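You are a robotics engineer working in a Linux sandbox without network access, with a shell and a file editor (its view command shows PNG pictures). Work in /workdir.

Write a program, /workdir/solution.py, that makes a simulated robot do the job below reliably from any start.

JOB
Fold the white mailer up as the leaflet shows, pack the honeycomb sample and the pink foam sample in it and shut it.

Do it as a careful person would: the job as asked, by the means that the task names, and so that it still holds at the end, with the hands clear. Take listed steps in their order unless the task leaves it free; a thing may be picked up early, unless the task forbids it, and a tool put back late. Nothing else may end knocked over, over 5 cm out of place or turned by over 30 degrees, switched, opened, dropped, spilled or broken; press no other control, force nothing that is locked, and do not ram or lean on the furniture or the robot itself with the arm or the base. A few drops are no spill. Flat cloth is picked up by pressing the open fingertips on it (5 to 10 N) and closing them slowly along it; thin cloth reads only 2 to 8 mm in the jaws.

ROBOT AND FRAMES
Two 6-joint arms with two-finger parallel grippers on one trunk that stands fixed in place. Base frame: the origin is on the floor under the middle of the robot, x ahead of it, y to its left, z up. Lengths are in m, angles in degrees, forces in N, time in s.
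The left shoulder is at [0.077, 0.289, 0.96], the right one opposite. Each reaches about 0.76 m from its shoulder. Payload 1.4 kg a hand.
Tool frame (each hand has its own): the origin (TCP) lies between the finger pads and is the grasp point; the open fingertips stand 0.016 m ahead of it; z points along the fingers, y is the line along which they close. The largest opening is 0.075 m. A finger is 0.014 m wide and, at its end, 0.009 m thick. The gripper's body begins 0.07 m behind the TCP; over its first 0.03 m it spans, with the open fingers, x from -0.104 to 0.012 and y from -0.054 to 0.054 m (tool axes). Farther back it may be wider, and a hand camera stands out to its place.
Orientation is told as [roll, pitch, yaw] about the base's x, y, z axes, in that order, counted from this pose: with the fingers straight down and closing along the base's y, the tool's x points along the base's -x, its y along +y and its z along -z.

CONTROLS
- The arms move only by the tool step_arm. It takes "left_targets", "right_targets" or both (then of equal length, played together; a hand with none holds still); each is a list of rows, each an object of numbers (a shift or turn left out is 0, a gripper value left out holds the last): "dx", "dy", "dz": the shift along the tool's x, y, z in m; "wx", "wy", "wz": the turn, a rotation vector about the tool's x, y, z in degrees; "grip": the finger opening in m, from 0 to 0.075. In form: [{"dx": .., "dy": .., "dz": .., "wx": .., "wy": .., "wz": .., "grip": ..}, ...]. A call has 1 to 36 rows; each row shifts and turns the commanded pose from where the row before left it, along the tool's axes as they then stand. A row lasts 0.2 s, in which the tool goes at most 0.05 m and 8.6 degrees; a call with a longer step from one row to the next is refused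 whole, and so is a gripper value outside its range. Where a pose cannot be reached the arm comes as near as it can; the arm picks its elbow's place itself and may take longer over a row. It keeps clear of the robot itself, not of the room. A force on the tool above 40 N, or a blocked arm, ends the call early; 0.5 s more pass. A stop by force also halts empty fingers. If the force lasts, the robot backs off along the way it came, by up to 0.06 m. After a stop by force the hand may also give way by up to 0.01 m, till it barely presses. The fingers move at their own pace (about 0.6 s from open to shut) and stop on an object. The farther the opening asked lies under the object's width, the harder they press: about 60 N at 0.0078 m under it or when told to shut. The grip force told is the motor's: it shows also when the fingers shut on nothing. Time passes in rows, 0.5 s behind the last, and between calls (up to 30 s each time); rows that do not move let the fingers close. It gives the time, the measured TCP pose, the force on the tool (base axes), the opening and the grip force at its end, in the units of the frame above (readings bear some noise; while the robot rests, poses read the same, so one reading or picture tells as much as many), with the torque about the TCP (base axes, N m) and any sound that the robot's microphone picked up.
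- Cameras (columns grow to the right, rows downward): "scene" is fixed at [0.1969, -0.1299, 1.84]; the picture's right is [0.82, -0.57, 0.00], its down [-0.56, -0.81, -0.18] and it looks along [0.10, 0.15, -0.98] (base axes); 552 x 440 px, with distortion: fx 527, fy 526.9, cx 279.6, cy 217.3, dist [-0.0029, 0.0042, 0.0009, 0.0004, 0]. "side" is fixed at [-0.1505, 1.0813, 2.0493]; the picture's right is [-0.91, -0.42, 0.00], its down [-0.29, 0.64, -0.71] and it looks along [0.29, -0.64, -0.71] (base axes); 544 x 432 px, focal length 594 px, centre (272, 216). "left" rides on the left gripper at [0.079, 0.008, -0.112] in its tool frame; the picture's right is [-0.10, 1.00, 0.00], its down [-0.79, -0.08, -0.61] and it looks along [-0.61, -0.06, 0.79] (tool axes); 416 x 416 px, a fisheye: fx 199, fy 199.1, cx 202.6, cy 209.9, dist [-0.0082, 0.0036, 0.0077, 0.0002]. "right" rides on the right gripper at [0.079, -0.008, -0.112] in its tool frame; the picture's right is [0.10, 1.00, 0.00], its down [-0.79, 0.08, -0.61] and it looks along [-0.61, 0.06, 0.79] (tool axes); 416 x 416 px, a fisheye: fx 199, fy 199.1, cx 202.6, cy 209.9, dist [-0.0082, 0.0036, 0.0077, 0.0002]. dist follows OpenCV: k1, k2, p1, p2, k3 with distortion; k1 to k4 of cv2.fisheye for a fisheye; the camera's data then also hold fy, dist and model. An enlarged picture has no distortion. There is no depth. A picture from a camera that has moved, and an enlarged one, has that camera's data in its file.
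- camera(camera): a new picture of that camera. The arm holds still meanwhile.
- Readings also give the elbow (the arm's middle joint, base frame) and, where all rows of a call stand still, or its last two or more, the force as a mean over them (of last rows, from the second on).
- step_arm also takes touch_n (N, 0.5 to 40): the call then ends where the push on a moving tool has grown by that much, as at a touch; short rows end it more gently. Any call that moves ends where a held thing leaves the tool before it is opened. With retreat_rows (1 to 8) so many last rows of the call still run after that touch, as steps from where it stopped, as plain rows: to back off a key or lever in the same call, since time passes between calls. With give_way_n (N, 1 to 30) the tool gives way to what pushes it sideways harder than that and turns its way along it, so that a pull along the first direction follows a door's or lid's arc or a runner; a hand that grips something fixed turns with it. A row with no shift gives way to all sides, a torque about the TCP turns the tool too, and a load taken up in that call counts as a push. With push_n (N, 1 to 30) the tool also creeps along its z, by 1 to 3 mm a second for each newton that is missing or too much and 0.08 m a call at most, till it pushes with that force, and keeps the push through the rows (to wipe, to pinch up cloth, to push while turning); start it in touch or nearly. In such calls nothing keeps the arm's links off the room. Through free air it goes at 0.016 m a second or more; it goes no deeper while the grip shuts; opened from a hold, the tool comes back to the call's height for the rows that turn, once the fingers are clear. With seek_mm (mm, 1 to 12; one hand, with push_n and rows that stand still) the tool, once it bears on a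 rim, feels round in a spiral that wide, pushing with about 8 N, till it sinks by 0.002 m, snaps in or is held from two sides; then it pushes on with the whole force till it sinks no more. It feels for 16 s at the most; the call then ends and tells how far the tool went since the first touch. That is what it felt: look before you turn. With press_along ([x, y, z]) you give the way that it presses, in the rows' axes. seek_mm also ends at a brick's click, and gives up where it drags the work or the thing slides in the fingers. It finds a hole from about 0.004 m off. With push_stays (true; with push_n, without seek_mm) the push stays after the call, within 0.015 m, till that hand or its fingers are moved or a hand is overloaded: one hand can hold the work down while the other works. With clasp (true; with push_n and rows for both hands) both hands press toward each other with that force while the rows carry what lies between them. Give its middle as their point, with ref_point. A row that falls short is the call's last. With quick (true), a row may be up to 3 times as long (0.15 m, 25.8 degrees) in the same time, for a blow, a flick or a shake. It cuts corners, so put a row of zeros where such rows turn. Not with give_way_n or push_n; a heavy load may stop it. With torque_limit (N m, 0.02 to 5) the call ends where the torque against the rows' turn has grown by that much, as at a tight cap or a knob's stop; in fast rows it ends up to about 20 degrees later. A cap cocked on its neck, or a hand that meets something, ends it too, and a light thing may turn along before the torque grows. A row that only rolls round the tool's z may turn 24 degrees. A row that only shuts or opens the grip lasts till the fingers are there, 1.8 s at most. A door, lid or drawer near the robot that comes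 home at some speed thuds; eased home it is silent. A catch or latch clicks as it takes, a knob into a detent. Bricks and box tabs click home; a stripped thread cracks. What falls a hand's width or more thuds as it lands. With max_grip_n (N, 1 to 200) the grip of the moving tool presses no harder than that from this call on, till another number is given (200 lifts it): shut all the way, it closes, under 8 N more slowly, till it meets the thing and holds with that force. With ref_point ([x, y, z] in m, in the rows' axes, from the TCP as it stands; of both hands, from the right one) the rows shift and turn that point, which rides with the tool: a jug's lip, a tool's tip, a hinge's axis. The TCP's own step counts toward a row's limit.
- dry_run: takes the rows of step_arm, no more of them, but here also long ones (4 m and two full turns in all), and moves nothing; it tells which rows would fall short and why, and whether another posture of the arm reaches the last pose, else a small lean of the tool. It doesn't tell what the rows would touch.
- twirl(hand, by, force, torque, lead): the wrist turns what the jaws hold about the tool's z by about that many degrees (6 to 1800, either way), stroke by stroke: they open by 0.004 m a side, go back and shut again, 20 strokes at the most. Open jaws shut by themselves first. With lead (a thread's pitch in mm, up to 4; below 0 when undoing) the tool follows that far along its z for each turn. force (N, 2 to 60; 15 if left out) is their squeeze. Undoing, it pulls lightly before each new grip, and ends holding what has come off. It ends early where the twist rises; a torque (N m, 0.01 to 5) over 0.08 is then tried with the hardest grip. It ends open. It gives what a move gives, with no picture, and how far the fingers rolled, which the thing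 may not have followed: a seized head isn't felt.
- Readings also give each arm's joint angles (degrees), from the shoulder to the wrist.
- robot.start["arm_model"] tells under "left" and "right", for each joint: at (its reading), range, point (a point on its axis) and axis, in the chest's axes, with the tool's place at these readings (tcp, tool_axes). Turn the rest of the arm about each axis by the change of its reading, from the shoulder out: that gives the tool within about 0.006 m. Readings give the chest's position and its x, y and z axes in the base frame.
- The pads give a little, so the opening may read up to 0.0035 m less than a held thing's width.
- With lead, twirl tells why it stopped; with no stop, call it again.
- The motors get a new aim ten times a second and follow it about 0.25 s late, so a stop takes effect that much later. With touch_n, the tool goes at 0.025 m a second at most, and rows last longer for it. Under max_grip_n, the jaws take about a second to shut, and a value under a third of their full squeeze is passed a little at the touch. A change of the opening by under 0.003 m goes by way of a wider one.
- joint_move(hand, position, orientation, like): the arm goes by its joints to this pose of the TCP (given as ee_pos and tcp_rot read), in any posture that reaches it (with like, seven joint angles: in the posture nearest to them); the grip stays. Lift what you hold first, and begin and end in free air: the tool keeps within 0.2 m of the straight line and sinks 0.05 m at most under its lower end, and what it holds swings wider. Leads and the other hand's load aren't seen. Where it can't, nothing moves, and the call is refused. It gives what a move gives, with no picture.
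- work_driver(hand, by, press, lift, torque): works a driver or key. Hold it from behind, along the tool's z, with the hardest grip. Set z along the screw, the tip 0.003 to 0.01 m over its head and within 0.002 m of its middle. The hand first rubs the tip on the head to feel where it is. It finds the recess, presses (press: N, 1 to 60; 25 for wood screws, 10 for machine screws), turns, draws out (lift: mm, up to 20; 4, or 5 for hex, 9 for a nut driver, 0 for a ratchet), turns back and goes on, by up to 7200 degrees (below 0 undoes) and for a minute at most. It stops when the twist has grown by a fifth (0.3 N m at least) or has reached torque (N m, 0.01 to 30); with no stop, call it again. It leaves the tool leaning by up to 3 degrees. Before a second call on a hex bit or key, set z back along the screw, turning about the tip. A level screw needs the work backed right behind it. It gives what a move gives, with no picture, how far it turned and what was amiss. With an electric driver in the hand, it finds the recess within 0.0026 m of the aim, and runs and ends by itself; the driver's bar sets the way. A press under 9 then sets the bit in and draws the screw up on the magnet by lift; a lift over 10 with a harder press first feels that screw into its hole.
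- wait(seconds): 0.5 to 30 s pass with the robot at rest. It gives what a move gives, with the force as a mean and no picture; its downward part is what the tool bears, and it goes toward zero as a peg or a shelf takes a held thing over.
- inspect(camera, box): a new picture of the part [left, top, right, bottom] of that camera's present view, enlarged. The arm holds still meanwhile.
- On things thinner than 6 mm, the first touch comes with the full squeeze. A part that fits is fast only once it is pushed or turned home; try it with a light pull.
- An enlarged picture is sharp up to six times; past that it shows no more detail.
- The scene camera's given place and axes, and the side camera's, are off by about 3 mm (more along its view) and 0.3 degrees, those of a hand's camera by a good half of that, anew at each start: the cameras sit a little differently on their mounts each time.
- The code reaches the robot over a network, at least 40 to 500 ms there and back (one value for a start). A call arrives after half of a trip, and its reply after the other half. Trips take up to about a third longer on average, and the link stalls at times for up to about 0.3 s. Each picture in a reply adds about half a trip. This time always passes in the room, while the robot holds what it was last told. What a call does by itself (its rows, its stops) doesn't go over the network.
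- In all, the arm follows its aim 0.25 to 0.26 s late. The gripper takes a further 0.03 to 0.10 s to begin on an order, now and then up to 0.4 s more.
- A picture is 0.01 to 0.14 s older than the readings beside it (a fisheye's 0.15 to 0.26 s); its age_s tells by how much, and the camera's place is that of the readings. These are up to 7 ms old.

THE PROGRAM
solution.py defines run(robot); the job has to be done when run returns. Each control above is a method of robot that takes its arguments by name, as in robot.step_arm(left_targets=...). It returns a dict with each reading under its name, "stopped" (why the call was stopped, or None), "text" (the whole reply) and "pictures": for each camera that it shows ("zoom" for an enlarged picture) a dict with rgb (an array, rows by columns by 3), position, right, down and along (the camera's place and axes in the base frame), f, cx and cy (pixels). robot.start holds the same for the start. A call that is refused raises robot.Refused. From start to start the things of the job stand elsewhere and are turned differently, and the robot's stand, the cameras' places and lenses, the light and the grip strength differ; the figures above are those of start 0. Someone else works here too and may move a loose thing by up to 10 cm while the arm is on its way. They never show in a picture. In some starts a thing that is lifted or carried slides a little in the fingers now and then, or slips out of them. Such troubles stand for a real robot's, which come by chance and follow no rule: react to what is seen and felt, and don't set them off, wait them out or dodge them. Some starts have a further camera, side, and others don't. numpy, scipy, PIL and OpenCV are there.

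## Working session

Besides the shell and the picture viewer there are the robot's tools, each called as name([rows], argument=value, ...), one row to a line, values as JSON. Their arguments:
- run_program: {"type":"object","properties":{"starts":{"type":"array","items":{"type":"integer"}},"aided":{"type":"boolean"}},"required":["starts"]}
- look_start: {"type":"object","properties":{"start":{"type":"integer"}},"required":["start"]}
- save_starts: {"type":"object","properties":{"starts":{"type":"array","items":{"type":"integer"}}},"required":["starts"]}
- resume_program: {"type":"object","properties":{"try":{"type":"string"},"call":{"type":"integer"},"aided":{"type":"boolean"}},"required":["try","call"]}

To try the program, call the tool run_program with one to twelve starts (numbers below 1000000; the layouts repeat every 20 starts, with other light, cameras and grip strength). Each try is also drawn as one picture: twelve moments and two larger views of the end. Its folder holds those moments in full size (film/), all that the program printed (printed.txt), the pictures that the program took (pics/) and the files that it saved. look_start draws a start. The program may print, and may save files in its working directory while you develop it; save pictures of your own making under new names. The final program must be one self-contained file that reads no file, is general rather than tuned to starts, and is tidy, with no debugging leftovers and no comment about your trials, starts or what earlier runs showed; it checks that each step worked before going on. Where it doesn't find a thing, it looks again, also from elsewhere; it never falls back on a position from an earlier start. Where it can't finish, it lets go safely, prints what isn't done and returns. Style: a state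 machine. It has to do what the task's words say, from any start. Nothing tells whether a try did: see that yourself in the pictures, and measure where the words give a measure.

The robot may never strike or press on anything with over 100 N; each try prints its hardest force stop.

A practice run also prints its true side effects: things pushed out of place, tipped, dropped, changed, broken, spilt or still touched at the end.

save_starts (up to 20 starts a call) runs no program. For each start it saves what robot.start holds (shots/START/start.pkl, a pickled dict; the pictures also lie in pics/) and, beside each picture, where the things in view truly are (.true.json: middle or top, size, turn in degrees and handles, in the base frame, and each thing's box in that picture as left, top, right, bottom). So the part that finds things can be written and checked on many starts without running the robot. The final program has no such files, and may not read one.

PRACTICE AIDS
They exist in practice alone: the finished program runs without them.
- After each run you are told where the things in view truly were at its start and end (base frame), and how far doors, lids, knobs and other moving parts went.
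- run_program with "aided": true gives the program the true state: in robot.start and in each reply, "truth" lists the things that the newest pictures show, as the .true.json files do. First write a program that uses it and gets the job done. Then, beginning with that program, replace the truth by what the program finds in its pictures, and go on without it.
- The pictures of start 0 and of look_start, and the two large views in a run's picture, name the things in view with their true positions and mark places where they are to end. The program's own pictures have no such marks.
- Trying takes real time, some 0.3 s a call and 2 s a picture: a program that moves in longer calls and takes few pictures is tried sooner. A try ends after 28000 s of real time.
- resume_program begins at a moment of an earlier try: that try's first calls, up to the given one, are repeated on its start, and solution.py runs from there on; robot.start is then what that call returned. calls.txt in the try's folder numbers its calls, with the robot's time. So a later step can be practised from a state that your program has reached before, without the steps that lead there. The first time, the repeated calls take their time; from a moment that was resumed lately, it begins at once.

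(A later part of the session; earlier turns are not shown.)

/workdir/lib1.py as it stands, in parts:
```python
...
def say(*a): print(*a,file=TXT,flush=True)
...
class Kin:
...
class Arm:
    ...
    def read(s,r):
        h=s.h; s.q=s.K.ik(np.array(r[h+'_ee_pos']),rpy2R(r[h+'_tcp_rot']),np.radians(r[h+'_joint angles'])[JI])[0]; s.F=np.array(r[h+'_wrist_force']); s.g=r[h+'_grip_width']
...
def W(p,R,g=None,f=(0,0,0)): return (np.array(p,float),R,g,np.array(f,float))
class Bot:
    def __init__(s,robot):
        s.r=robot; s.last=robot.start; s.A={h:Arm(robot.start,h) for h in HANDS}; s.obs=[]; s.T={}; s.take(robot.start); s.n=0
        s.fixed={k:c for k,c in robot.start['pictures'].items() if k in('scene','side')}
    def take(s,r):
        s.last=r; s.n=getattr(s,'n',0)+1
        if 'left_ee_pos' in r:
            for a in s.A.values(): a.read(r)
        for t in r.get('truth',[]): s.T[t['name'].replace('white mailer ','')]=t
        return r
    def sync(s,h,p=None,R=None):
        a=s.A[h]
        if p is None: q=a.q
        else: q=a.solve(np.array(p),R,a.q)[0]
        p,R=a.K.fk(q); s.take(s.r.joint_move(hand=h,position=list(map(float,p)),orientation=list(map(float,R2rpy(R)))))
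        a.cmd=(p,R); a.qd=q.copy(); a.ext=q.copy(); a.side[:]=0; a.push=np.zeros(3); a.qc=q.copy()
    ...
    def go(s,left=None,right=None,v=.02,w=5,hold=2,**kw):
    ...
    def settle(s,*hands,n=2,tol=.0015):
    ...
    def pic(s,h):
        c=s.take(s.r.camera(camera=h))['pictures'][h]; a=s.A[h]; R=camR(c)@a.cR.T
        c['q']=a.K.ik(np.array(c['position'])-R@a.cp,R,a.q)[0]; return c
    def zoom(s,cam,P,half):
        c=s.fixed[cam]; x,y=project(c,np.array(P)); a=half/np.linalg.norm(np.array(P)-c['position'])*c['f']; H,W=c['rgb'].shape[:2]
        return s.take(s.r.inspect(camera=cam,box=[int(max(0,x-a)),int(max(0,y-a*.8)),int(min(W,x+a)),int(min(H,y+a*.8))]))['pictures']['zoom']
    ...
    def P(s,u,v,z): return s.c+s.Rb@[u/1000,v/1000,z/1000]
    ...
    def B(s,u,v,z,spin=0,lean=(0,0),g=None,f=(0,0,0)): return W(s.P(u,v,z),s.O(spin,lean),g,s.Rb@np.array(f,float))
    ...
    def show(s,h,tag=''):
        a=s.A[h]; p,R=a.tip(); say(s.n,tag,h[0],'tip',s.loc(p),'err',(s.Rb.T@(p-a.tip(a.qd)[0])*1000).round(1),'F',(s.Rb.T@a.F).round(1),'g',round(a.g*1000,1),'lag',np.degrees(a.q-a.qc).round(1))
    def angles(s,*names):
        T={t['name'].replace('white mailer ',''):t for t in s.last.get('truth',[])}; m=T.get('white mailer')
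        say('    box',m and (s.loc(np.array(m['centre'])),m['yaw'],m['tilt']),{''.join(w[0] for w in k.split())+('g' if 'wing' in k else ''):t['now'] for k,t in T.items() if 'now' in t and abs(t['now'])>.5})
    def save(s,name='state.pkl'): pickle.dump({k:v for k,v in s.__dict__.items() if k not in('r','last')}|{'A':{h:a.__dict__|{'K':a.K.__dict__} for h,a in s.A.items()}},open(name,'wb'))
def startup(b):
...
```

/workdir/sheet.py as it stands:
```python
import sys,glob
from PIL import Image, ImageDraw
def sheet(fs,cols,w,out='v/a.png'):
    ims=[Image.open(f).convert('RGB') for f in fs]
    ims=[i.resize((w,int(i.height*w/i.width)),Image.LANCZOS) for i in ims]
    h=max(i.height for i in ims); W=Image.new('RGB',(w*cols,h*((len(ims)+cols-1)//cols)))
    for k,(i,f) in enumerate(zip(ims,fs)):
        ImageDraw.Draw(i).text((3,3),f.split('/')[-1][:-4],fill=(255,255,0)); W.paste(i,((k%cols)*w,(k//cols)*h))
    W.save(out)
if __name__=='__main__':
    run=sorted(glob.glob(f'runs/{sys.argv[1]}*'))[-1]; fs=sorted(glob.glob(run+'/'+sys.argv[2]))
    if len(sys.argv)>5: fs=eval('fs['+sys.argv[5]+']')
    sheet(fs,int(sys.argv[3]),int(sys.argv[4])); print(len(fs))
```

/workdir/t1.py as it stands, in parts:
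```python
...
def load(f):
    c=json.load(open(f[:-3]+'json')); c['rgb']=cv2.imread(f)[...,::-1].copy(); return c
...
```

run_program(starts=[19], aided=true)

```text
start 19: the program ran to its end; ended at 97 s after 62 calls; force stops 0; side effects: mailer is still touched; picture: runs/006_start19/film.png
truly, at the start (base frame, m): white mailer middle [0.319, 0.122, 0.741], turned -91.0 degrees; honeycomb sample middle [0.42, -0.144, 0.749], turned 72.0 degrees; white mailer inside top [0.323, 0.122, 0.743], turned -91.0 degrees; pink foam sample middle [0.605, -0.082, 0.748], turned 38.0 degrees; white mailer front wall middle [0.238, 0.123, 0.741], turned to -0.0 degrees (shut 90.0, open 0.0); white mailer back wall middle [0.4, 0.121, 0.741], turned to -0.0 degrees (shut 90.0, open 0.0); white mailer left outer wall middle [0.32, 0.25, 0.741], turned to -0.0 degrees (shut 90.0, open 0.0); white mailer left front ear middle [0.241, 0.24, 0.741], turned to -0.0 degrees (shut 90.0, open 0.0); white mailer right outer wall middle [0.318, -0.006, 0.741], turned to -0.0 degrees (shut 90.0, open 0.0); white mailer left back ear middle [0.4, 0.238, 0.741], turned to 0.0 degrees (shut 90.0, open 0.0); white mailer right front ear middle [0.238, 0.005, 0.741], turned to -0.0 degrees (shut 90.0, open 0.0); white mailer left wall top middle [0.321, 0.283, 0.741], turned to -0.0 degrees (shut 90.0, open 0.0); white mailer right back ear middle [0.397, 0.004, 0.741], turned to 0.0 degrees (shut 90.0, open 0.0); white mailer right wall top middle [0.317, -0.039, 0.741], turned to -0.0 degrees (shut 90.0, open 0.0); white mailer lid middle [0.48, 0.12, 0.741], turned to -0.0 degrees (shut 90.0, open 0.0); white mailer left inner wall middle [0.321, 0.315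, 0.741], turned to -0.0 degrees (shut 90.0, open 0.0)
truly, at the end (base frame, m): white mailer middle [0.319, 0.113, 0.741], turned -91.0 degrees; honeycomb sample middle [0.42, -0.144, 0.749], turned 72.0 degrees; white mailer inside top [0.323, 0.113, 0.743], turned -91.0 degrees; pink foam sample middle [0.605, -0.082, 0.748], turned 38.0 degrees; white mailer left inner wall middle [0.321, 0.306, 0.742], turned to -0.0 degrees (shut 90.0, open 0.0); white mailer left wall top middle [0.321, 0.274, 0.742], turned to 0.0 degrees (shut 90.0, open 0.0); white mailer left outer wall middle [0.321, 0.241, 0.742], turned to 0.0 degrees (shut 90.0, open 0.0); white mailer front wall middle [0.239, 0.114, 0.742], turned to 0.0 degrees (shut 90.0, open 0.0); white mailer back wall middle [0.401, 0.113, 0.741], turned to 0.0 degrees (shut 90.0, open 0.0); white mailer right outer wall middle [0.318, -0.015, 0.741], turned to 0.0 degrees (shut 90.0, open 0.0); white mailer left front ear middle [0.241, 0.232, 0.742], turned to 0.0 degrees (shut 90.0, open 0.0); white mailer left back ear middle [0.4, 0.23, 0.742], turned to 0.0 degrees (shut 90.0, open 0.0); white mailer right front ear middle [0.239, -0.003, 0.742], turned to 0.0 degrees (shut 90.0, open 0.0); white mailer right back ear middle [0.398, -0.005, 0.742], turned to 0.0 degrees (shut 90.0, open 0.0); white mailer right wall top middle [0.318, -0.047, 0.741], turned to -0.0 degrees (shut 90.0, open 0.0); white mailer lid middle [0.48, 0.112, 0.742], turned to 0.0 degrees (shut 90.0, open 0.0)
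truly, parts that move: white mailer front wall turns from 90 (shut) to 0 (open) degrees: -0 at the start, -0 to -0 on the way, 0 at the end; white mailer back wall turns from 90 (shut) to 0 (open) degrees: -0 at the start, -0 to -0 on the way, 0 at the end; white mailer left outer wall turns from 90 (shut) to 0 (open) degrees: -0 at the start, -0 to -0 on the way, 0 at the end; white mailer left front ear turns from 90 (shut) to 0 (open) degrees: -0 at the start, -0 to -0 on the way, 0 at the end; white mailer right outer wall turns from 90 (shut) to 0 (open) degrees: -0 at the start, -0 to -0 on the way, 0 at the end; white mailer left back ear turns from 90 (shut) to 0 (open) degrees: 0 at the start, 0 to 0 on the way, 0 at the end; white mailer right front ear turns from 90 (shut) to 0 (open) degrees: -0 at the start, -0 to -0 on the way, 0 at the end; white mailer left wall top turns from 90 (shut) to 0 (open) degrees: -0 at the start, -0 to -0 on the way, 0 at the end
```

```bash
cd /workdir; cat runs/006*/log.txt | tr -s ' '; python3 sheet.py 006 'pics/*.png' 3 550 -6:
```

```text
look left 200 0.23 [3.9 6.7 0.5]
look left 180 0.27 [ 7.5 1.3 -1.1]
look left 156 0.22 [0.5 7.5 1. ]
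look left 184 0.29 [3.2 8.5 0.5]
look left 146 0.2 [5.8 1. 0.5]
look right 199 0.2 [ 5.1 -3.8 5. ]
look right 170 0.2 [ 0.2 -7.3 5.8]
look right 155 0.22 [11.4 -3.9 -1.6]
look right 184 0.26 [ 6.8 -7.2 -1.9]
look right 161 0.25 [ 1.1 -10.3 4.8]
cal left [ 0.53 -0.28 0.62 0.47 -0.5 -1.84] [-2.3 0.9 -0.4]
cal right [-1.04 0.08 0.44 3.34 0.65 1.12] [ 1.8 1.7 -2.9]
box [ 0.3114 0.1182 -91.6623] [-0.0076 -0.0038 -0.6623] rms 0.91
26 r tip [22.2 -2.9 39.8] err [ 2.2 -2.9 -0.2] F [ 3.4 -1.6 0.5] g 0.0 lag [-0. -1.5 1.4 0.8 -0.3 0.6]
28 r tip [21. 0. 38.7] err [ 1. 0. -1.3] F [-0.3 0.2 0.4] g 0.0 lag [ 0.3 -1.3 -0.6 0.7 -0.6 0.5]
29 z20 r tip [21. 0.4 21.6] err [1. 0.4 1.6] F [-0.2 -0.6 1.6] g 0.0 lag [ 0.3 -1.4 -0.6 0.9 -0.5 0.2]
30 z10 r tip [21.6 0.2 10.7] err [1.6 0.2 0.7] F [ 0.5 -0.9 1.8] g 0.0 lag [ 0.3 -1.3 -0.5 0.8 -0.5 0.2]
31 z6 r tip [21.7 0.2 6.7] err [1.7 0.2 0.7] F [-0.1 -0.2 3. ] g 0.0 lag [ 0.3 -1.2 -0.6 1. -0.6 0.2]
32 z3 r tip [21.7 0.2 6.3] err [1.7 0.2 3.3] F [ 1.2 -0.4 3.9] g 0.0 lag [ 0.3 -1.6 -0.7 1.5 -0.6 0.2]
33 z0 r tip [21.7 0.1 6. ] err [1.7 0.1 6. ] F [0.7 0.2 4.9] g 0.0 lag [ 0.3 -1.9 -0.8 1.9 -0.6 0.2]
34 f3 r tip [21.7 0.3 6.8] err [1.7 0.3 4.8] F [-1.2 -0.6 3.3] g 0.0 lag [ 0.3 -0.7 -0. -0.9 -0.8 0.4]
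35 f6 r tip [22. -0.4 6.1] err [ 2. -0.4 4.1] F [-0.2 -0.3 3.8] g 0.0 lag [ 0.4 -1.6 -0.5 -2.3 -1.2 0.6]
36 f9 r tip [22.5 -0.9 5.5] err [ 2.5 -0.9 3.5] F [-1. -0.6 4.5] g 0.0 lag [ 0.4 -2.5 -1.1 -3.4 -1.6 0.7]
38 l tip [-240. -0.1 37.1] err [-0. -0.1 -2.9] F [ 2.2 -1.6 1.2] g 0.0 lag [ 0.4 -0.7 0.8 -1.3 1. 0.9]
39 l tip [-239. 0.4 39.3] err [ 1. 0.4 -0.7] F [-0.2 1.1 -1. ] g 0.0 lag [ 0.4 1.3 0.6 -1.2 0.7 0.6]
40 z20 l tip [-240.4 2. 21.3] err [-0.4 2. 1.3] F [ 2.3 -1.9 1. ] g 0.0 lag [ 0.3 -1.5 0.8 0.5 0.5 0.3]
41 z10 l tip [-239.9 1.1 10.5] err [0.1 1.1 0.5] F [ 1.4 -2.3 1.9] g 0.0 lag [ 0.3 -1.4 1. 0.4 0.4 0.2]
42 z5 l tip [-239.7 0.7 6.7] err [0.3 0.7 1.7] F [ 1.5 -1.3 2.8] g 0.0 lag [ 0.3 -1.6 1.2 0.4 0.4 0.2]
43 z2 l tip [-239.6 0.7 6.5] err [0.3 0.7 4.5] F [ 2.8 -1.7 3.5] g 0.0 lag [ 0.3 -1.9 1. 1.1 0.5 0.3]
44 z0 l tip [-239.7 0.7 6.4] err [0.3 0.7 6.4] F [ 1.4 -2.5 5.6] g 0.0 lag [ 0.3 -2.1 1. 1.4 0.4 0.3]
45 f2 l tip [-239.9 0.6 6. ] err [0.1 0.6 6. ] F [ 1.2 -2.6 5.9] g 0.0 lag [ 0.1 -2.1 0.7 3.5 -0.6 0.5]
47 u-235 l tip [-238.1 1.3 6.5] err [-3.1 1.3 6.5] F [-5.5 2.2 3.8] g 0.0 lag [-0.8 -0.4 -0.6 3.1 -0.2 -0. ]
 box (array([-4. , 7.5, 1. ]), -91.0, 0) {}
48 u-230 l tip [-237.7 1.3 6.4] err [-7.7 1.3 6.4] F [-7.2 1. 5.6] g 0.0 lag [-1.4 -0.4 -1.1 3.3 0.2 -0.1]
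 box (array([-4. , 7.5, 1. ]), -91.0, 0) {}
49 u-225 l tip [-237.1 1.5 6. ] err [-12.1 1.5 6. ] F [-8.3 0.8 5.4] g 0.0 lag [-1.8 -0.8 -1. 2.9 0.9 -0.2]
 box (array([-4. , 7.5, 1. ]), -91.0, 0) {}
50 u-220 l tip [-236.2 1.4 6. ] err [-16.2 1.4 6. ] F [-11.2 0.6 7.6] g 0.0 lag [-2.2 -1.2 -1. 2.7 1.6 -0.2]
 box (array([-4. , 7.5, 1. ]), -91.0, 0) {}
51 u-215 l tip [-232.9 2.1 5.9] err [-17.9 2.1 5.9] F [-10.6 0.4 7.7] g 0.0 lag [-2.2 -1.4 -1.2 2.7 2. -0.2]
 box (array([-4. , 7.5, 1. ]), -91.0, 0) {}
52 u-210 l tip [-229.1 2.9 5.7] err [-19.1 2.9 5.7] F [-11.4 0.7 7.7] g 0.0 lag [-2.2 -1.4 -1.4 2.7 2.3 -0.1]
 box (array([-4. , 7.5, 1. ]), -91.0, 0) {}
53 u-205 l tip [-225.9 3.5 5.9] err [-20.9 3.5 5.9] F [-11.2 0.6 8.4] g 0.0 lag [-2.4 -1.5 -1.5 2.7 2.5 -0.2]
 box (array([-4. , 7.5, 1. ]), -91.0, 0) {}
54 u-200 l tip [-221.9 4.4 5.6] err [-21.9 4.4 5.6] F [-12.7 1. 8.9] g 0.0 lag [-2.4 -1.7 -1.4 2.4 2.8 -0.1]
 box (array([-4. , 7.5, 1. ]), -91.0, 0) {}
57 u-195 l tip [-217.9 4.9 6.3] err [-22.9 5. 1.3] F [-11.7 0.2 5.7] g 0.0 lag [-2.4 -0.7 -1.6 0.3 3.9 -1. ]
 box (array([-3. , 7.5, 1. ]), -91.0, 0) {}
58 u-190 l tip [-192. 3.9 12.8] err [-2. 3.9 0.8] F [-0.7 0.1 1.6] g 0.0 lag [-0.2 0. -0.4 -0.4 1.1 -0.4]
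 box (array([5. , 7.7, 1. ]), -91.0, 0) {}
59 u-180 l tip [-178.6 -3.1 21.1] err [ 1.4 -3.1 -3.9] F [-2.1 2. -1.6] g 0.0 lag [-0.3 1.4 -0. -0.2 0.9 -0.2]
 box (array([5. , 7.7, 1. ]), -91.0, 0) {}
60 u-165 l tip [-163.8 -4.5 37.7] err [ 1.2 -4.4 -2.3] F [-2.7 2. -2.1] g 0.0 lag [-0.4 1.2 0.1 0.3 0.9 -0.2]
 box (array([5. , 7.7, 1. ]), -91.0, 0) {}
6
```

View /workdir/v/a.png

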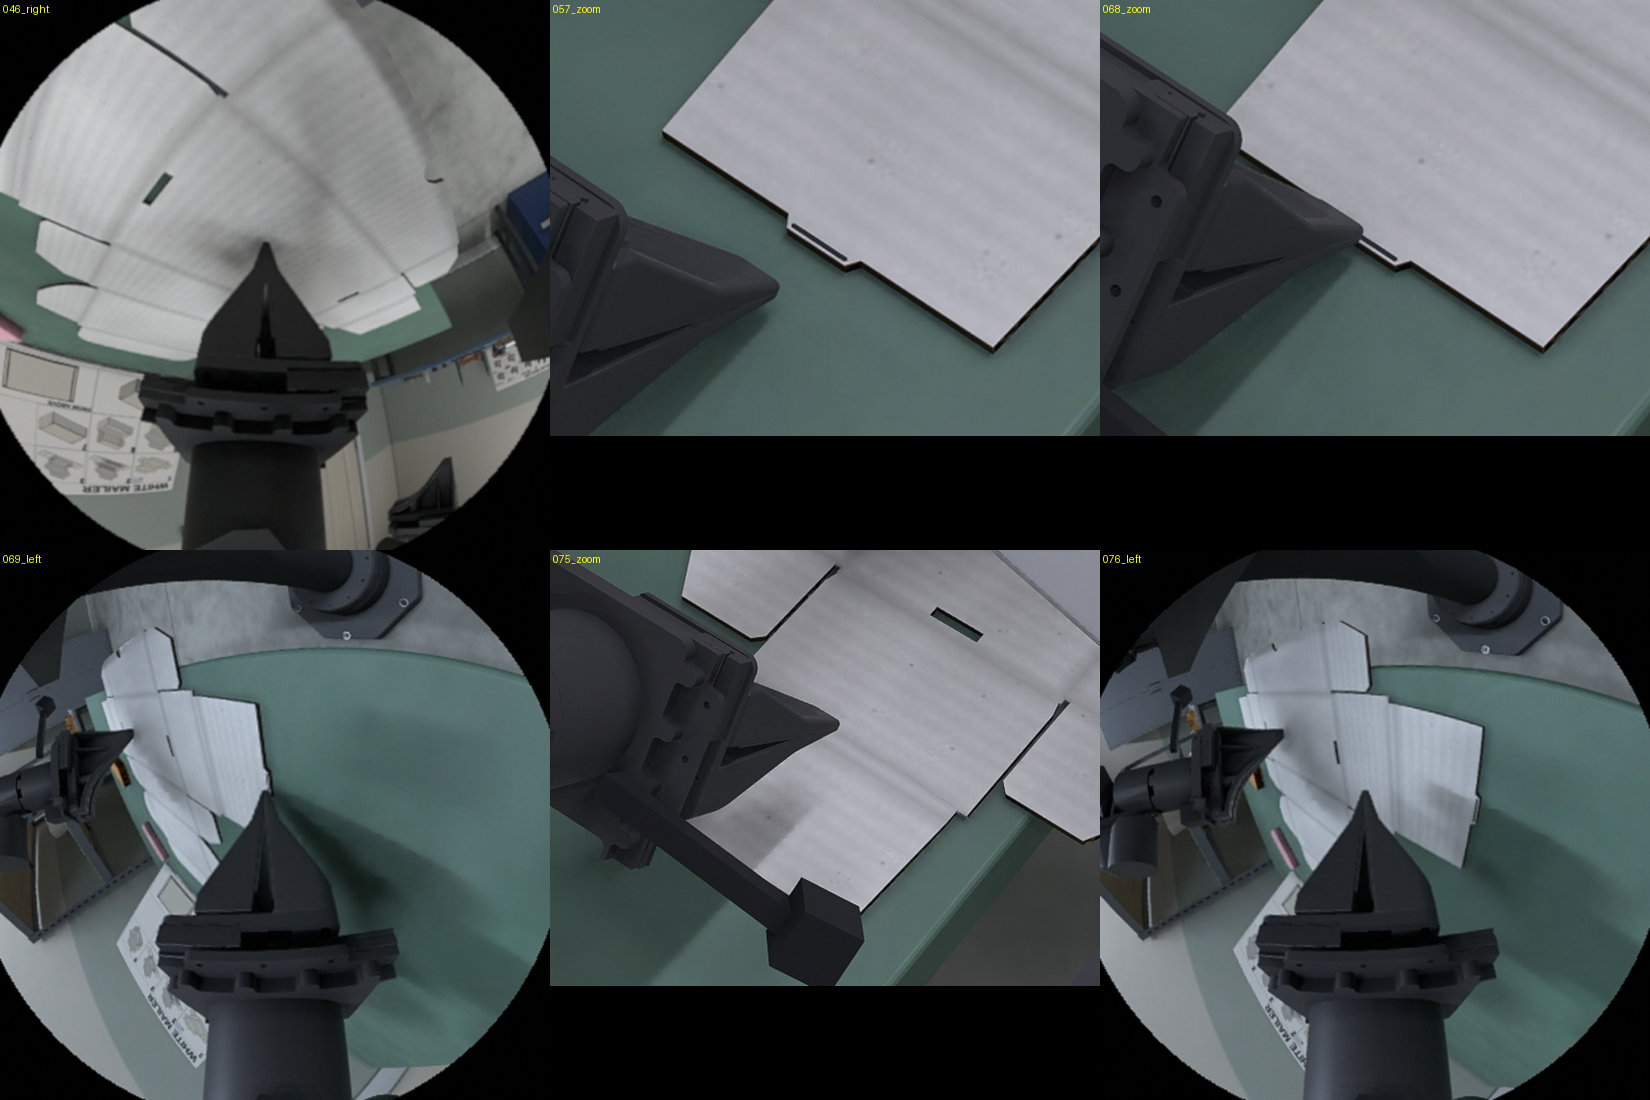

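```bash
cd /workdir
python3 - <<'E'
s=open('/workdir/lib1.py').read()
s=s.replace("s.take(robot.start); s.n=0","s.take(robot.start); s.n=0")
s=s.replace("    def save(s,name='state.pkl'): pickle.dump(","    def load(s):\n        d=pickle.loads(STATE); A=d.pop('A'); s.__dict__.update(d)\n        for h in HANDS:\n            k=A[h].pop('K'); s.A[h].__dict__.update(A[h]); s.A[h].K.__dict__.update(k)\n    def save(s,name): say('CKPT',name,s.n); pickle.dump(").replace("open(name,'wb'))","open(name+'.ck','wb'))")
s=s.replace("s.fixed={k:c for k,c in robot.start['pictures'].items() if k in('scene','side')}","s.fixed={k:{a:(b if a!='rgb' else b[:,:,:0]) for a,b in c.items()} for k,c in robot.start['pictures'].items() if k in('scene','side')}")
s=s.replace("""class Bot:
    def __init__(s,robot):
        s.r=robot; s.last=robot.start;""","""class Bot:
    def __init__(s,robot):
        s.r=robot; s.last=robot.start
        if STATE:
            s.A={h:Arm.__new__(Arm) for h in HANDS}
            for a in s.A.values(): a.K=Kin.__new__(Kin)
            s.load(); return
       """)
open('/workdir/lib1.py','w').write(s)
E
cat > mk.py <<'E'
import sys,glob,pickle,os
lib=os.environ.get('LIB','lib1.py'); st='STATE=None\n'
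if len(sys.argv)>2:
    run=sorted(glob.glob(f'runs/{sys.argv[1]}*'))[-1]; d=open(f'{run}/{sys.argv[2]}.ck','rb').read(); st=f'STATE={d!r}\n'; print('resume',run,'call',pickle.loads(d)['n'])
open('solution.py','w').write(st+open(lib).read()+open('e.py').read())
E
cat > e.py <<'E'
def run(robot):
    b=Bot(robot); B=b.B
    if not STATE:
        startup(b); b.save('cal')
    b.go(right=[B(20,0,40,40,(-10,10))],v=.04,w=8); b.settle('right')
    b.go(right=[B(20,0,6,40,(-10,10)),B(20,0,3,40,(-10,10),f=(0,0,-10))],v=.01); b.show('right')
    L=lambda u,z,f=0,a=0:B(u,30,z,0,(a,0),0,(0,0,-f))
    b.go(left=[L(-240,40)],v=.04,w=8); b.settle('left'); b.show('left'); b.save('over')
    for z in(10,4,2,0,-2): b.go(left=[L(-240,z)],v=.005); b.show('left','z%d'%z)
    b.go(left=[L(-240,0)])
    for u in(-235,-230,-225,-220):
        b.go(left=[L(u,0)],v=.003); b.show('left','u%d'%u); b.angles()
    b.zoom('side',b.P(-225,0,10),.06)
    for th in(5,10,20,30,45):
        t=np.radians(th); b.go(left=[L(-98-9-114*np.cos(t),114*np.sin(t))],v=.004); b.show('left','t%d'%th); b.angles()
    b.zoom('side',b.P(-170,0,10),.1); b.pic('left'); b.pic('right'); b.save('up')
E
python3 mk.py
```

```text
(no output)
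```

run_program(starts=[19], aided=true)

```text
start 19: the program ran to its end; ended at 86 s after 51 calls; force stops 0; side effects: mailer is still touched; mailer left inner is still touched; picture: runs/007_start19/film.png
truly, at the start (base frame, m): white mailer middle [0.319, 0.122, 0.741], turned -91.0 degrees; honeycomb sample middle [0.42, -0.144, 0.749], turned 72.0 degrees; white mailer inside top [0.323, 0.122, 0.743], turned -91.0 degrees; pink foam sample middle [0.605, -0.082, 0.748], turned 38.0 degrees; white mailer front wall middle [0.238, 0.123, 0.741], turned to -0.0 degrees (shut 90.0, open 0.0); white mailer back wall middle [0.4, 0.121, 0.741], turned to -0.0 degrees (shut 90.0, open 0.0); white mailer left outer wall middle [0.32, 0.25, 0.741], turned to -0.0 degrees (shut 90.0, open 0.0); white mailer left front ear middle [0.241, 0.24, 0.741], turned to -0.0 degrees (shut 90.0, open 0.0); white mailer right outer wall middle [0.318, -0.006, 0.741], turned to -0.0 degrees (shut 90.0, open 0.0); white mailer left back ear middle [0.4, 0.238, 0.741], turned to 0.0 degrees (shut 90.0, open 0.0); white mailer right front ear middle [0.238, 0.005, 0.741], turned to -0.0 degrees (shut 90.0, open 0.0); white mailer left wall top middle [0.321, 0.283, 0.741], turned to -0.0 degrees (shut 90.0, open 0.0); white mailer right back ear middle [0.397, 0.004, 0.741], turned to 0.0 degrees (shut 90.0, open 0.0); white mailer right wall top middle [0.317, -0.039, 0.741], turned to -0.0 degrees (shut 90.0, open 0.0); white mailer lid middle [0.48, 0.12, 0.741], turned to -0.0 degrees (shut 90.0, open 0.0); white mailer left inner wall middle [0.321, 0.315, 0.741], turned to -0.0 degrees (shut 90.0, open 0.0)
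truly, at the end (base frame, m): white mailer middle [0.319, 0.122, 0.741], turned -91.0 degrees; honeycomb sample middle [0.42, -0.144, 0.749], turned 72.0 degrees; white mailer inside top [0.323, 0.122, 0.743], turned -91.0 degrees; pink foam sample middle [0.605, -0.082, 0.748], turned 38.0 degrees; white mailer left inner wall middle [0.321, 0.293, 0.798], turned to 13.5 degrees (shut 90.0, open 0.0); white mailer front wall middle [0.238, 0.123, 0.741], turned to 0.0 degrees (shut 90.0, open 0.0); white mailer left wall top middle [0.321, 0.275, 0.772], turned to 14.6 degrees (shut 90.0, open 0.0); white mailer back wall middle [0.4, 0.121, 0.741], turned to 0.0 degrees (shut 90.0, open 0.0); white mailer right outer wall middle [0.318, -0.006, 0.741], turned to 0.0 degrees (shut 90.0, open 0.0); white mailer left outer wall middle [0.32, 0.246, 0.756], turned to 28.1 degrees (shut 90.0, open 0.0); white mailer right front ear middle [0.238, 0.005, 0.742], turned to 0.0 degrees (shut 90.0, open 0.0); white mailer right back ear middle [0.397, 0.004, 0.741], turned to 0.0 degrees (shut 90.0, open 0.0); white mailer left back ear middle [0.4, 0.238, 0.742], turned to 0.0 degrees (shut 90.0, open 0.0); white mailer right wall top middle [0.317, -0.039, 0.742], turned to -0.0 degrees (shut 90.0, open 0.0); white mailer left front ear middle [0.241, 0.24, 0.742], turned to 0.0 degrees (shut 90.0, open 0.0); white mailer right inner wall middle [0.317, -0.071, 0.742], turned to -0.0 degrees (shut 90.0, open 0.0)
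truly, parts that move: white mailer front wall turns from 90 (shut) to 0 (open) degrees: -0 at the start, -0 to -0 on the way, 0 at the end; white mailer back wall turns from 90 (shut) to 0 (open) degrees: -0 at the start, -0 to -0 on the way, 0 at the end; white mailer left outer wall turns from 90 (shut) to 0 (open) degrees: -0 at the start, -0 to 28.1 on the way, 28.1 at the end; white mailer left front ear turns from 90 (shut) to 0 (open) degrees: -0 at the start, -0 to -0 on the way, 0 at the end; white mailer right outer wall turns from 90 (shut) to 0 (open) degrees: -0 at the start, -0 to -0 on the way, 0 at the end; white mailer left back ear turns from 90 (shut) to 0 (open) degrees: 0 at the start, 0 to 0 on the way, 0 at the end; white mailer right front ear turns from 90 (shut) to 0 (open) degrees: -0 at the start, -0 to -0 on the way, 0 at the end; white mailer left wall top turns from 90 (shut) to 0 (open) degrees: -0 at the start, -0 to 14.6 on the way, 14.6 at the end
```

```bash
cd /workdir; tail -n +14 runs/007*/log.txt | tr -s ' '; tail -1 runs/007*/calls.txt; python3 sheet.py 007 'pics/*.png' 4 450 -4:
```

```text
CKPT cal 25
29 r tip [23.4 -5.1 2.7] err [ 3.4 -5.1 -0.3] F [-2. 0. 14.] g 0.0 lag [ 0.4 -4.5 -2.3 -0.5 -0.1 0.5]
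32 l tip [-238.8 30.2 39.7] err [ 1.2 0.2 -0.3] F [-1.6 3.2 -1.6] g 0.0 lag [-0.2 1.4 -0.7 0.9 0.7 -0.4]
CKPT over 32
33 z10 l tip [-238. 28.8 9.5] err [ 2. -1.2 -0.5] F [-1.1 -0.1 1.3] g 0.0 lag [-0.2 -1.2 -0.3 0.5 0.5 -0.3]
34 z4 l tip [-237.9 28.4 3.1] err [ 2.1 -1.6 -0.9] F [-1.1 -0. 1.5] g 0.0 lag [-0.2 -1.2 -0.1 0.3 0.5 -0.2]
35 z2 l tip [-237.7 28.4 1.5] err [ 2.3 -1.6 -0.5] F [ 0.6 -0.1 2. ] g 0.0 lag [-0.2 -1.2 -0.2 0.5 0.5 -0.2]
36 z0 l tip [-237.7 28.5 -0.3] err [ 2.3 -1.5 -0.3] F [-1.6 1.1 3.5] g 0.0 lag [-0.2 -1.2 -0.3 0.5 0.5 -0.2]
37 z-2 l tip [-237.7 28.5 -0.4] err [ 2.3 -1.5 1.6] F [-0.8 0.3 4.6] g 0.0 lag [-0.2 -1.5 -0.3 0.9 0.5 -0.2]
39 u-235 l tip [-233.2 29.8 0.5] err [ 1.8 -0.1 0.5] F [-0.6 2.3 -1.7] g 0.0 lag [-0.2 0.9 -0.6 0.7 0.5 -0.4]
 box (array([-3.9, 7.9, 1. ]), -91.0, 0) {}
40 u-230 l tip [-229.5 30.2 0.2] err [0.5 0.2 0.2] F [-0.9 3. 0.6] g 0.0 lag [-0.3 0.9 -0.6 0.6 0.6 -0.6]
 box (array([-3.9, 7.9, 1. ]), -91.0, 0) {}
41 u-225 l tip [-228.7 30.4 0.3] err [-3.7 0.4 0.3] F [-2. 2.9 -0.7] g 0.0 lag [-0.7 0.9 -0.6 0.4 1.3 -0.9]
 box (array([-3.9, 7.9, 1. ]), -91.0, 0) {}
42 u-220 l tip [-228.4 30.5 0.4] err [-8.4 0.5 0.4] F [-4.5 2.7 -1.2] g 0.0 lag [-0.8 1. -0.7 0.5 2.5 -1.1]
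 box (array([-3.9, 7.9, 1. ]), -91.0, 0) {}
44 t5 l tip [-228.8 29.8 8.9] err [-8.3 -0.2 -1.1] F [-1. -0.8 -1.5] g 0.0 lag [-0.2 1.4 0.5 -0.9 2.4 -0. ]
 box (array([-3.9, 7.9, 1. ]), -91.0, 0) {'liw': 0.8, 'lwt': 1.1, 'low': 2.8}
45 t10 l tip [-227.3 29.6 18.5] err [-8. -0.4 -1.3] F [-2.3 -0.7 -3. ] g 0.0 lag [-0.8 1.4 0.6 -1. 2.4 -1.1]
 box (array([-3.9, 7.9, 1. ]), -91.0, 0) {'liw': 2.8, 'lwt': 3.2, 'low': 5.3}
46 t20 l tip [-221.7 29.9 38.7] err [-7.5 -0.1 -0.3] F [-3. -0.8 -2.6] g 0.0 lag [-0.7 1.3 0.5 -0.7 2.4 -1. ]
 box (array([-3.9, 7.9, 1. ]), -91.0, 0) {'liw': 7.1, 'lwt': 7.9, 'low': 10.7}
47 t30 l tip [-213.3 29.8 56.5] err [-7.6 -0.2 -0.5] F [-3.3 -0.3 -2.3] g 0.0 lag [-0.7 1.1 0.8 -1. 2.3 -1. ]
 box (array([-3.9, 7.9, 1. ]), -91.0, 0) {'liw': 10.7, 'lwt': 11.7, 'low': 16.4}
48 t45 l tip [-195.1 30.1 81. ] err [-7.4 0.1 0.3] F [-2.8 0.2 -0.9] g 0.0 lag [-0.6 0.9 0.8 -0.9 2.5 -0.9]
 box (array([-3.9, 7.9, 1. ]), -91.0, 0) {'liw': 13.5, 'lwt': 14.6, 'low': 28.1}
CKPT up 51
51 86.1 s camera
4
```

View /workdir/v/a.png

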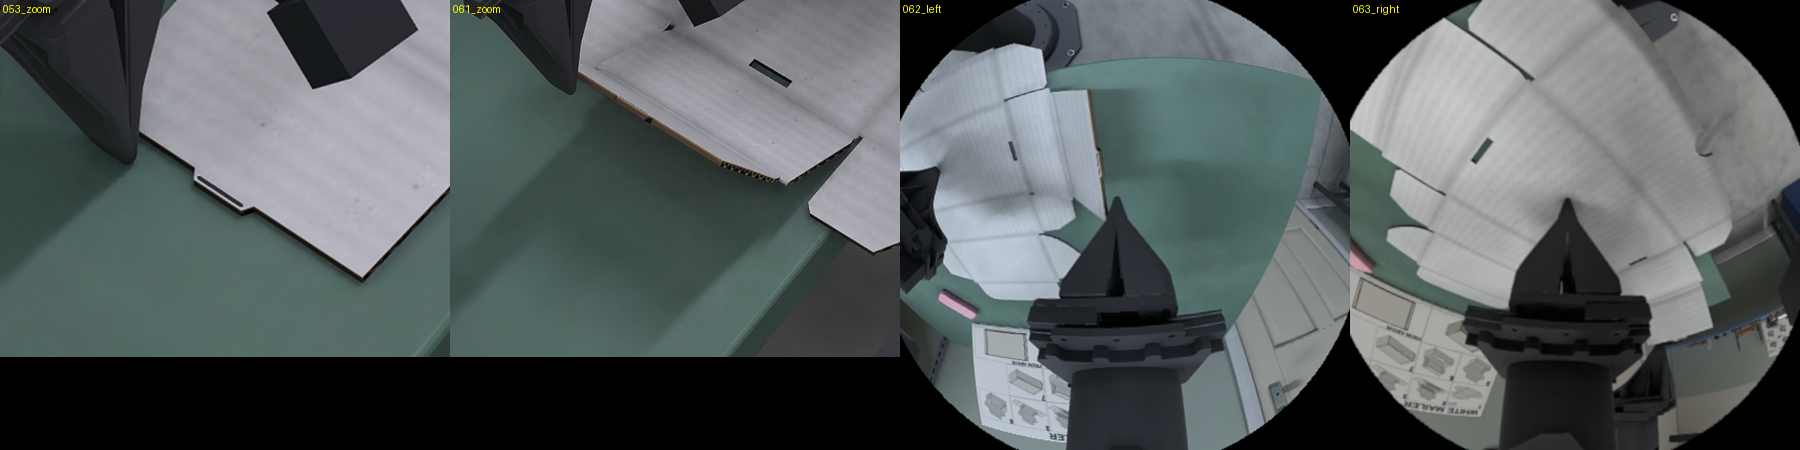

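```bash
cd /workdir
cat > e.py <<'E'
def run(robot):
    b=Bot(robot); B=b.B
    L=lambda u,z,a=0,v=30:B(u,v,z,0,(a,0),0)
    b.go(left=[L(-170,100),L(-150,112)],v=.01); b.angles()
    b.go(left=[L(-230,90)],v=.02); b.angles()
    b.take(robot.wait(seconds=5)); b.pic('left'); b.angles()
    b.go(right=[B(20,0,30,40,(-10,10)),B(72,0,30,40,(-25,10)),B(72,0,8,40,(-25,10)),B(72,0,5,40,(-25,10),f=(0,0,-10))],v=.01)
    def at(th,r=48,d=8):
        t=np.radians(th); return L(-98-r*np.cos(t)-d*np.sin(t),max(10,1+r*np.sin(t)-d*np.cos(t)),50,0)
    b.go(left=[L(-260,60,50,0),L(-240,12,50,0),L(-170,12,50,0)]); b.angles(); b.zoom('side',b.P(-150,0,30),.12)
    for top in(70,90,110,130):
        b.go(left=[at(t) for t in range(30,top+1,10)],v=.006); b.show('left','push %d'%top); b.angles(); b.zoom('side',b.P(-120,0,30),.12)
        b.go(left=[at(t) for t in range(top,19,-10)],v=.012); b.show('left','rel'); b.angles()
        b.take(robot.wait(seconds=10)); b.pic('left'); b.angles()
    b.save('a')
E
python3 mk.py 007 up
```

```text
resume runs/007_start19 call 51
```

resume_program(try="runs/007_start19", call=51, aided=true)

```text
start 19: the program ran to its end; ended at 177 s after 27 calls; force stops 0; side effects: mailer is still touched; picture: runs/008_start19/film.png
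truly, at the start (base frame, m): white mailer middle [0.319, 0.122, 0.741], turned -91.0 degrees; honeycomb sample middle [0.42, -0.144, 0.749], turned 72.0 degrees; white mailer inside top [0.323, 0.122, 0.743], turned -91.0 degrees; pink foam sample middle [0.605, -0.082, 0.748], turned 38.0 degrees; white mailer front wall middle [0.238, 0.123, 0.741], turned to -0.0 degrees (shut 90.0, open 0.0); white mailer back wall middle [0.4, 0.121, 0.741], turned to -0.0 degrees (shut 90.0, open 0.0); white mailer left outer wall middle [0.32, 0.25, 0.741], turned to -0.0 degrees (shut 90.0, open 0.0); white mailer left front ear middle [0.241, 0.24, 0.741], turned to -0.0 degrees (shut 90.0, open 0.0); white mailer right outer wall middle [0.318, -0.006, 0.741], turned to -0.0 degrees (shut 90.0, open 0.0); white mailer left back ear middle [0.4, 0.238, 0.741], turned to 0.0 degrees (shut 90.0, open 0.0); white mailer right front ear middle [0.238, 0.005, 0.741], turned to -0.0 degrees (shut 90.0, open 0.0); white mailer left wall top middle [0.321, 0.283, 0.741], turned to -0.0 degrees (shut 90.0, open 0.0); white mailer right back ear middle [0.397, 0.004, 0.741], turned to 0.0 degrees (shut 90.0, open 0.0); white mailer right wall top middle [0.317, -0.039, 0.741], turned to -0.0 degrees (shut 90.0, open 0.0); white mailer lid middle [0.48, 0.12, 0.741], turned to -0.0 degrees (shut 90.0, open 0.0); white mailer left inner wall middle [0.321, 0.315, 0.741], turned to -0.0 degrees (shut 90.0, open 0.0)
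truly, at the end (base frame, m): white mailer middle [0.32, 0.12, 0.741], turned -91.0 degrees; honeycomb sample middle [0.42, -0.144, 0.749], turned 72.0 degrees; white mailer inside top [0.324, 0.12, 0.743], turned -91.0 degrees; pink foam sample middle [0.605, -0.082, 0.748], turned 38.0 degrees; white mailer left outer wall middle [0.323, 0.232, 0.768], turned to 61.8 degrees (shut 90.0, open 0.0); white mailer left wall top middle [0.323, 0.247, 0.797], turned to 17.6 degrees (shut 90.0, open 0.0); white mailer right outer wall middle [0.317, -0.008, 0.742], turned to 0.1 degrees (shut 90.0, open 0.0); white mailer left inner wall middle [0.323, 0.252, 0.828], turned to 1.3 degrees (shut 90.0, open 0.0); white mailer right wall top middle [0.316, -0.041, 0.742], turned to -0.0 degrees (shut 90.0, open 0.0); white mailer right front ear middle [0.238, 0.004, 0.742], turned to 0.1 degrees (shut 90.0, open 0.0); white mailer left front ear middle [0.244, 0.239, 0.742], turned to 0.0 degrees (shut 90.0, open 0.0); white mailer left back ear middle [0.403, 0.235, 0.742], turned to 0.0 degrees (shut 90.0, open 0.0); white mailer right back ear middle [0.397, 0.0, 0.742], turned to 0.1 degrees (shut 90.0, open 0.0); white mailer front wall middle [0.239, 0.122, 0.742], turned to 0.0 degrees (shut 90.0, open 0.0); white mailer right inner wall middle [0.315, -0.073, 0.742], turned to -0.0 degrees (shut 90.0, open 0.0); white mailer back wall middle [0.401, 0.118, 0.741], turned to 0.0 degrees (shut 90.0, open 0.0)
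truly, parts that move: white mailer front wall turns from 90 (shut) to 0 (open) degrees: -0 at the start, -0 to -0 on the way, 0 at the end; white mailer back wall turns from 90 (shut) to 0 (open) degrees: -0 at the start, -0 to -0 on the way, 0 at the end; white mailer left outer wall turns from 90 (shut) to 0 (open) degrees: -0 at the start, -0 to 121.8 on the way, 61.8 at the end; white mailer left front ear turns from 90 (shut) to 0 (open) degrees: -0 at the start, -0 to -0 on the way, 0 at the end; white mailer right outer wall turns from 90 (shut) to 0 (open) degrees: -0 at the start, -0 to 0.1 on the way, 0.1 at the end; white mailer left back ear turns from 90 (shut) to 0 (open) degrees: 0 at the start, 0 to 0 on the way, 0 at the end; white mailer right front ear turns from 90 (shut) to 0 (open) degrees: -0 at the start, -0 to 0.1 on the way, 0.1 at the end; white mailer left wall top turns from 90 (shut) to 0 (open) degrees: -0 at the start, -0.7 to 17.7 on the way, 17.6 at the end
```

```bash
cd /workdir; cat runs/008*/log.txt | tr -s ' '; tail -1 runs/008*/calls.txt; python3 sheet.py 008 'pics/*zoom.png' 5 380 -5:
```

```text
 box (array([-3.9, 7.9, 1. ]), -91.0, 0) {'liw': 10.6, 'lwt': 11.5, 'low': 55.9}
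 box (array([-3.9, 7.9, 1. ]), -91.0, 0) {'lwt': -0.7, 'low': 21.9}
 box (array([-3.9, 7.9, 1. ]), -91.0, 0) {'lwt': -0.7, 'low': 21.9}
 box (array([-2.9, 7.9, 1. ]), -91.0, 0) {'liw': 12.7, 'lwt': 12.6, 'low': 15.9}
59 push 70 l tip [-125.3 -5.8 37.2] err [-3.3 -5.8 -6.2] F [-5.2 1.4 -2.9] g 0.1 lag [-0.5 1.3 0.1 0. 2.4 -0.6]
 box (array([-1.9, 8.9, 1. ]), -91.0, 0) {'lwt': 17.7, 'low': 60.0, 'liw': 1.4}
61 rel l tip [-146. -0.7 8.7] err [-0.2 -0.7 -1.3] F [ 1.3 -2.4 2.3] g 0.1 lag [ 0.5 -1.2 1. 0.2 -0.3 0.8]
 box (array([-1.9, 8.9, 1. ]), -91.0, 0) {'lwt': 17.6, 'low': 32.5, 'liw': 1.3}
 box (array([-1.9, 8.9, 1. ]), -91.0, 0) {'lwt': 17.6, 'low': 31.9, 'liw': 1.3}
64 push 90 l tip [-111.2 -2.6 42.7] err [-5.2 -2.6 -6.3] F [-2.8 1.9 -2.1] g 0.1 lag [-0.5 0.9 0. -0.5 2.8 -0.4]
 box (array([-1.9, 8.9, 1. ]), -91.0, 0) {'lwt': 17.6, 'low': 78.4, 'liw': 1.3}
66 rel l tip [-144.8 0. 9.1] err [ 1.1 0. -0.9] F [ 2.4 -1.4 2.6] g 0.1 lag [ 0.6 -1. 0.8 0.3 -0.6 1. ]
 box (array([-1.9, 8.9, 1. ]), -91.0, 0) {'lwt': 17.6, 'low': 37.5, 'liw': 1.3}
 box (array([-1.9, 8.9, 1. ]), -91.0, 0) {'lwt': 17.6, 'low': 37.4, 'liw': 1.3}
69 push 110 l tip [-93.7 -4.2 43.2] err [-4.6 -4.2 -5.7] F [-3.5 2.2 -2.2] g 0.1 lag [-0.5 1. 0. 0.1 2.7 -0.4]
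 box (array([-1.9, 8.9, 1. ]), -91.0, 0) {'lwt': 17.6, 'low': 100.0, 'liw': 1.3}
71 rel l tip [-145.2 1.2 9.9] err [ 0.7 1.2 -0.1] F [ 2.2 -0.9 1.7] g 0.1 lag [ 0.4 -1.3 1. -0. -1. 0.9]
 box (array([-1.9, 8.9, 1. ]), -91.0, 0) {'lwt': 17.6, 'low': 49.7, 'liw': 1.3}
 box (array([-1.9, 8.9, 1. ]), -91.0, 0) {'lwt': 17.6, 'low': 49.7, 'liw': 1.3}
74 push 130 l tip [-76.2 -4.2 37.5] err [-3. -4.2 -5.4] F [-1.8 0.1 1.1] g 0.1 lag [-0.5 -1.1 0.4 -0.4 2.1 0. ]
 box (array([-1.9, 8.9, 1. ]), -91.0, 0) {'low': 121.8, 'lwt': 17.6, 'liw': 1.3}
76 rel l tip [-145.2 -0.4 9.3] err [ 0.6 -0.4 -0.7] F [ 2.2 -2.1 1.9] g 0.1 lag [ 0.4 -1.2 1. 0.2 -0.7 0.6]
 box (array([-1.9, 8.9, 1. ]), -91.0, 0) {'low': 61.8, 'lwt': 17.6, 'liw': 1.3}
 box (array([-1.9, 8.9, 1. ]), -91.0, 0) {'low': 61.8, 'lwt': 17.6, 'liw': 1.3}
CKPT a 78
78 176.9 s camera
5
```

View /workdir/v/a.png

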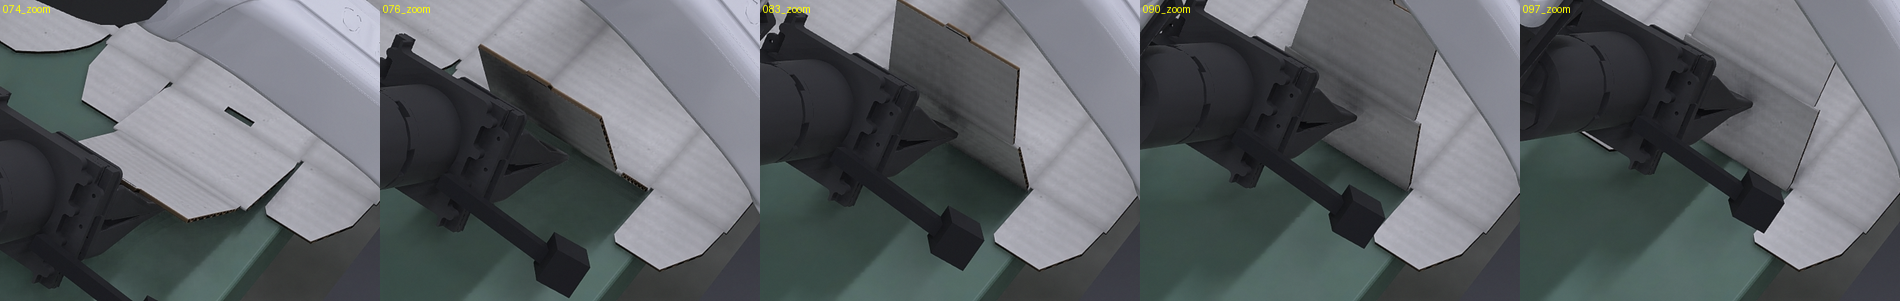

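```bash
cd /workdir
cat > e.py <<'E'
def run(robot):
    b=Bot(robot); B=b.B
    L=lambda u,z,a=0,v=30,f=0:B(u,v,z,0,(a,0),0,(0,0,-f))
    def at(th,r=45,d=8):
        t=np.radians(th); return L(-98-r*np.cos(t)-d*np.sin(t),max(10,1+r*np.sin(t)-d*np.cos(t)),50,0)
    for top,wait in((130,25),(130,0),(130,0),(150,0),(170,0),(190,0),(190,20)):
        b.go(left=[at(t) for t in range(50,top+1,20)],v=.012)
        if top==190: b.go(left=[L(-52,6,50,0,5)])
        b.show('left','push %d'%top); b.angles()
        if wait: b.take(robot.wait(seconds=wait)); b.zoom('side',b.P(-100,0,30),.12)
        b.go(left=[at(t) for t in range(min(top,170),49,-20)],v=.015); b.angles()
    b.pic('left'); b.save('a')
E
python3 mk.py 008 a
```

```text
resume runs/008_start19 call 78
```

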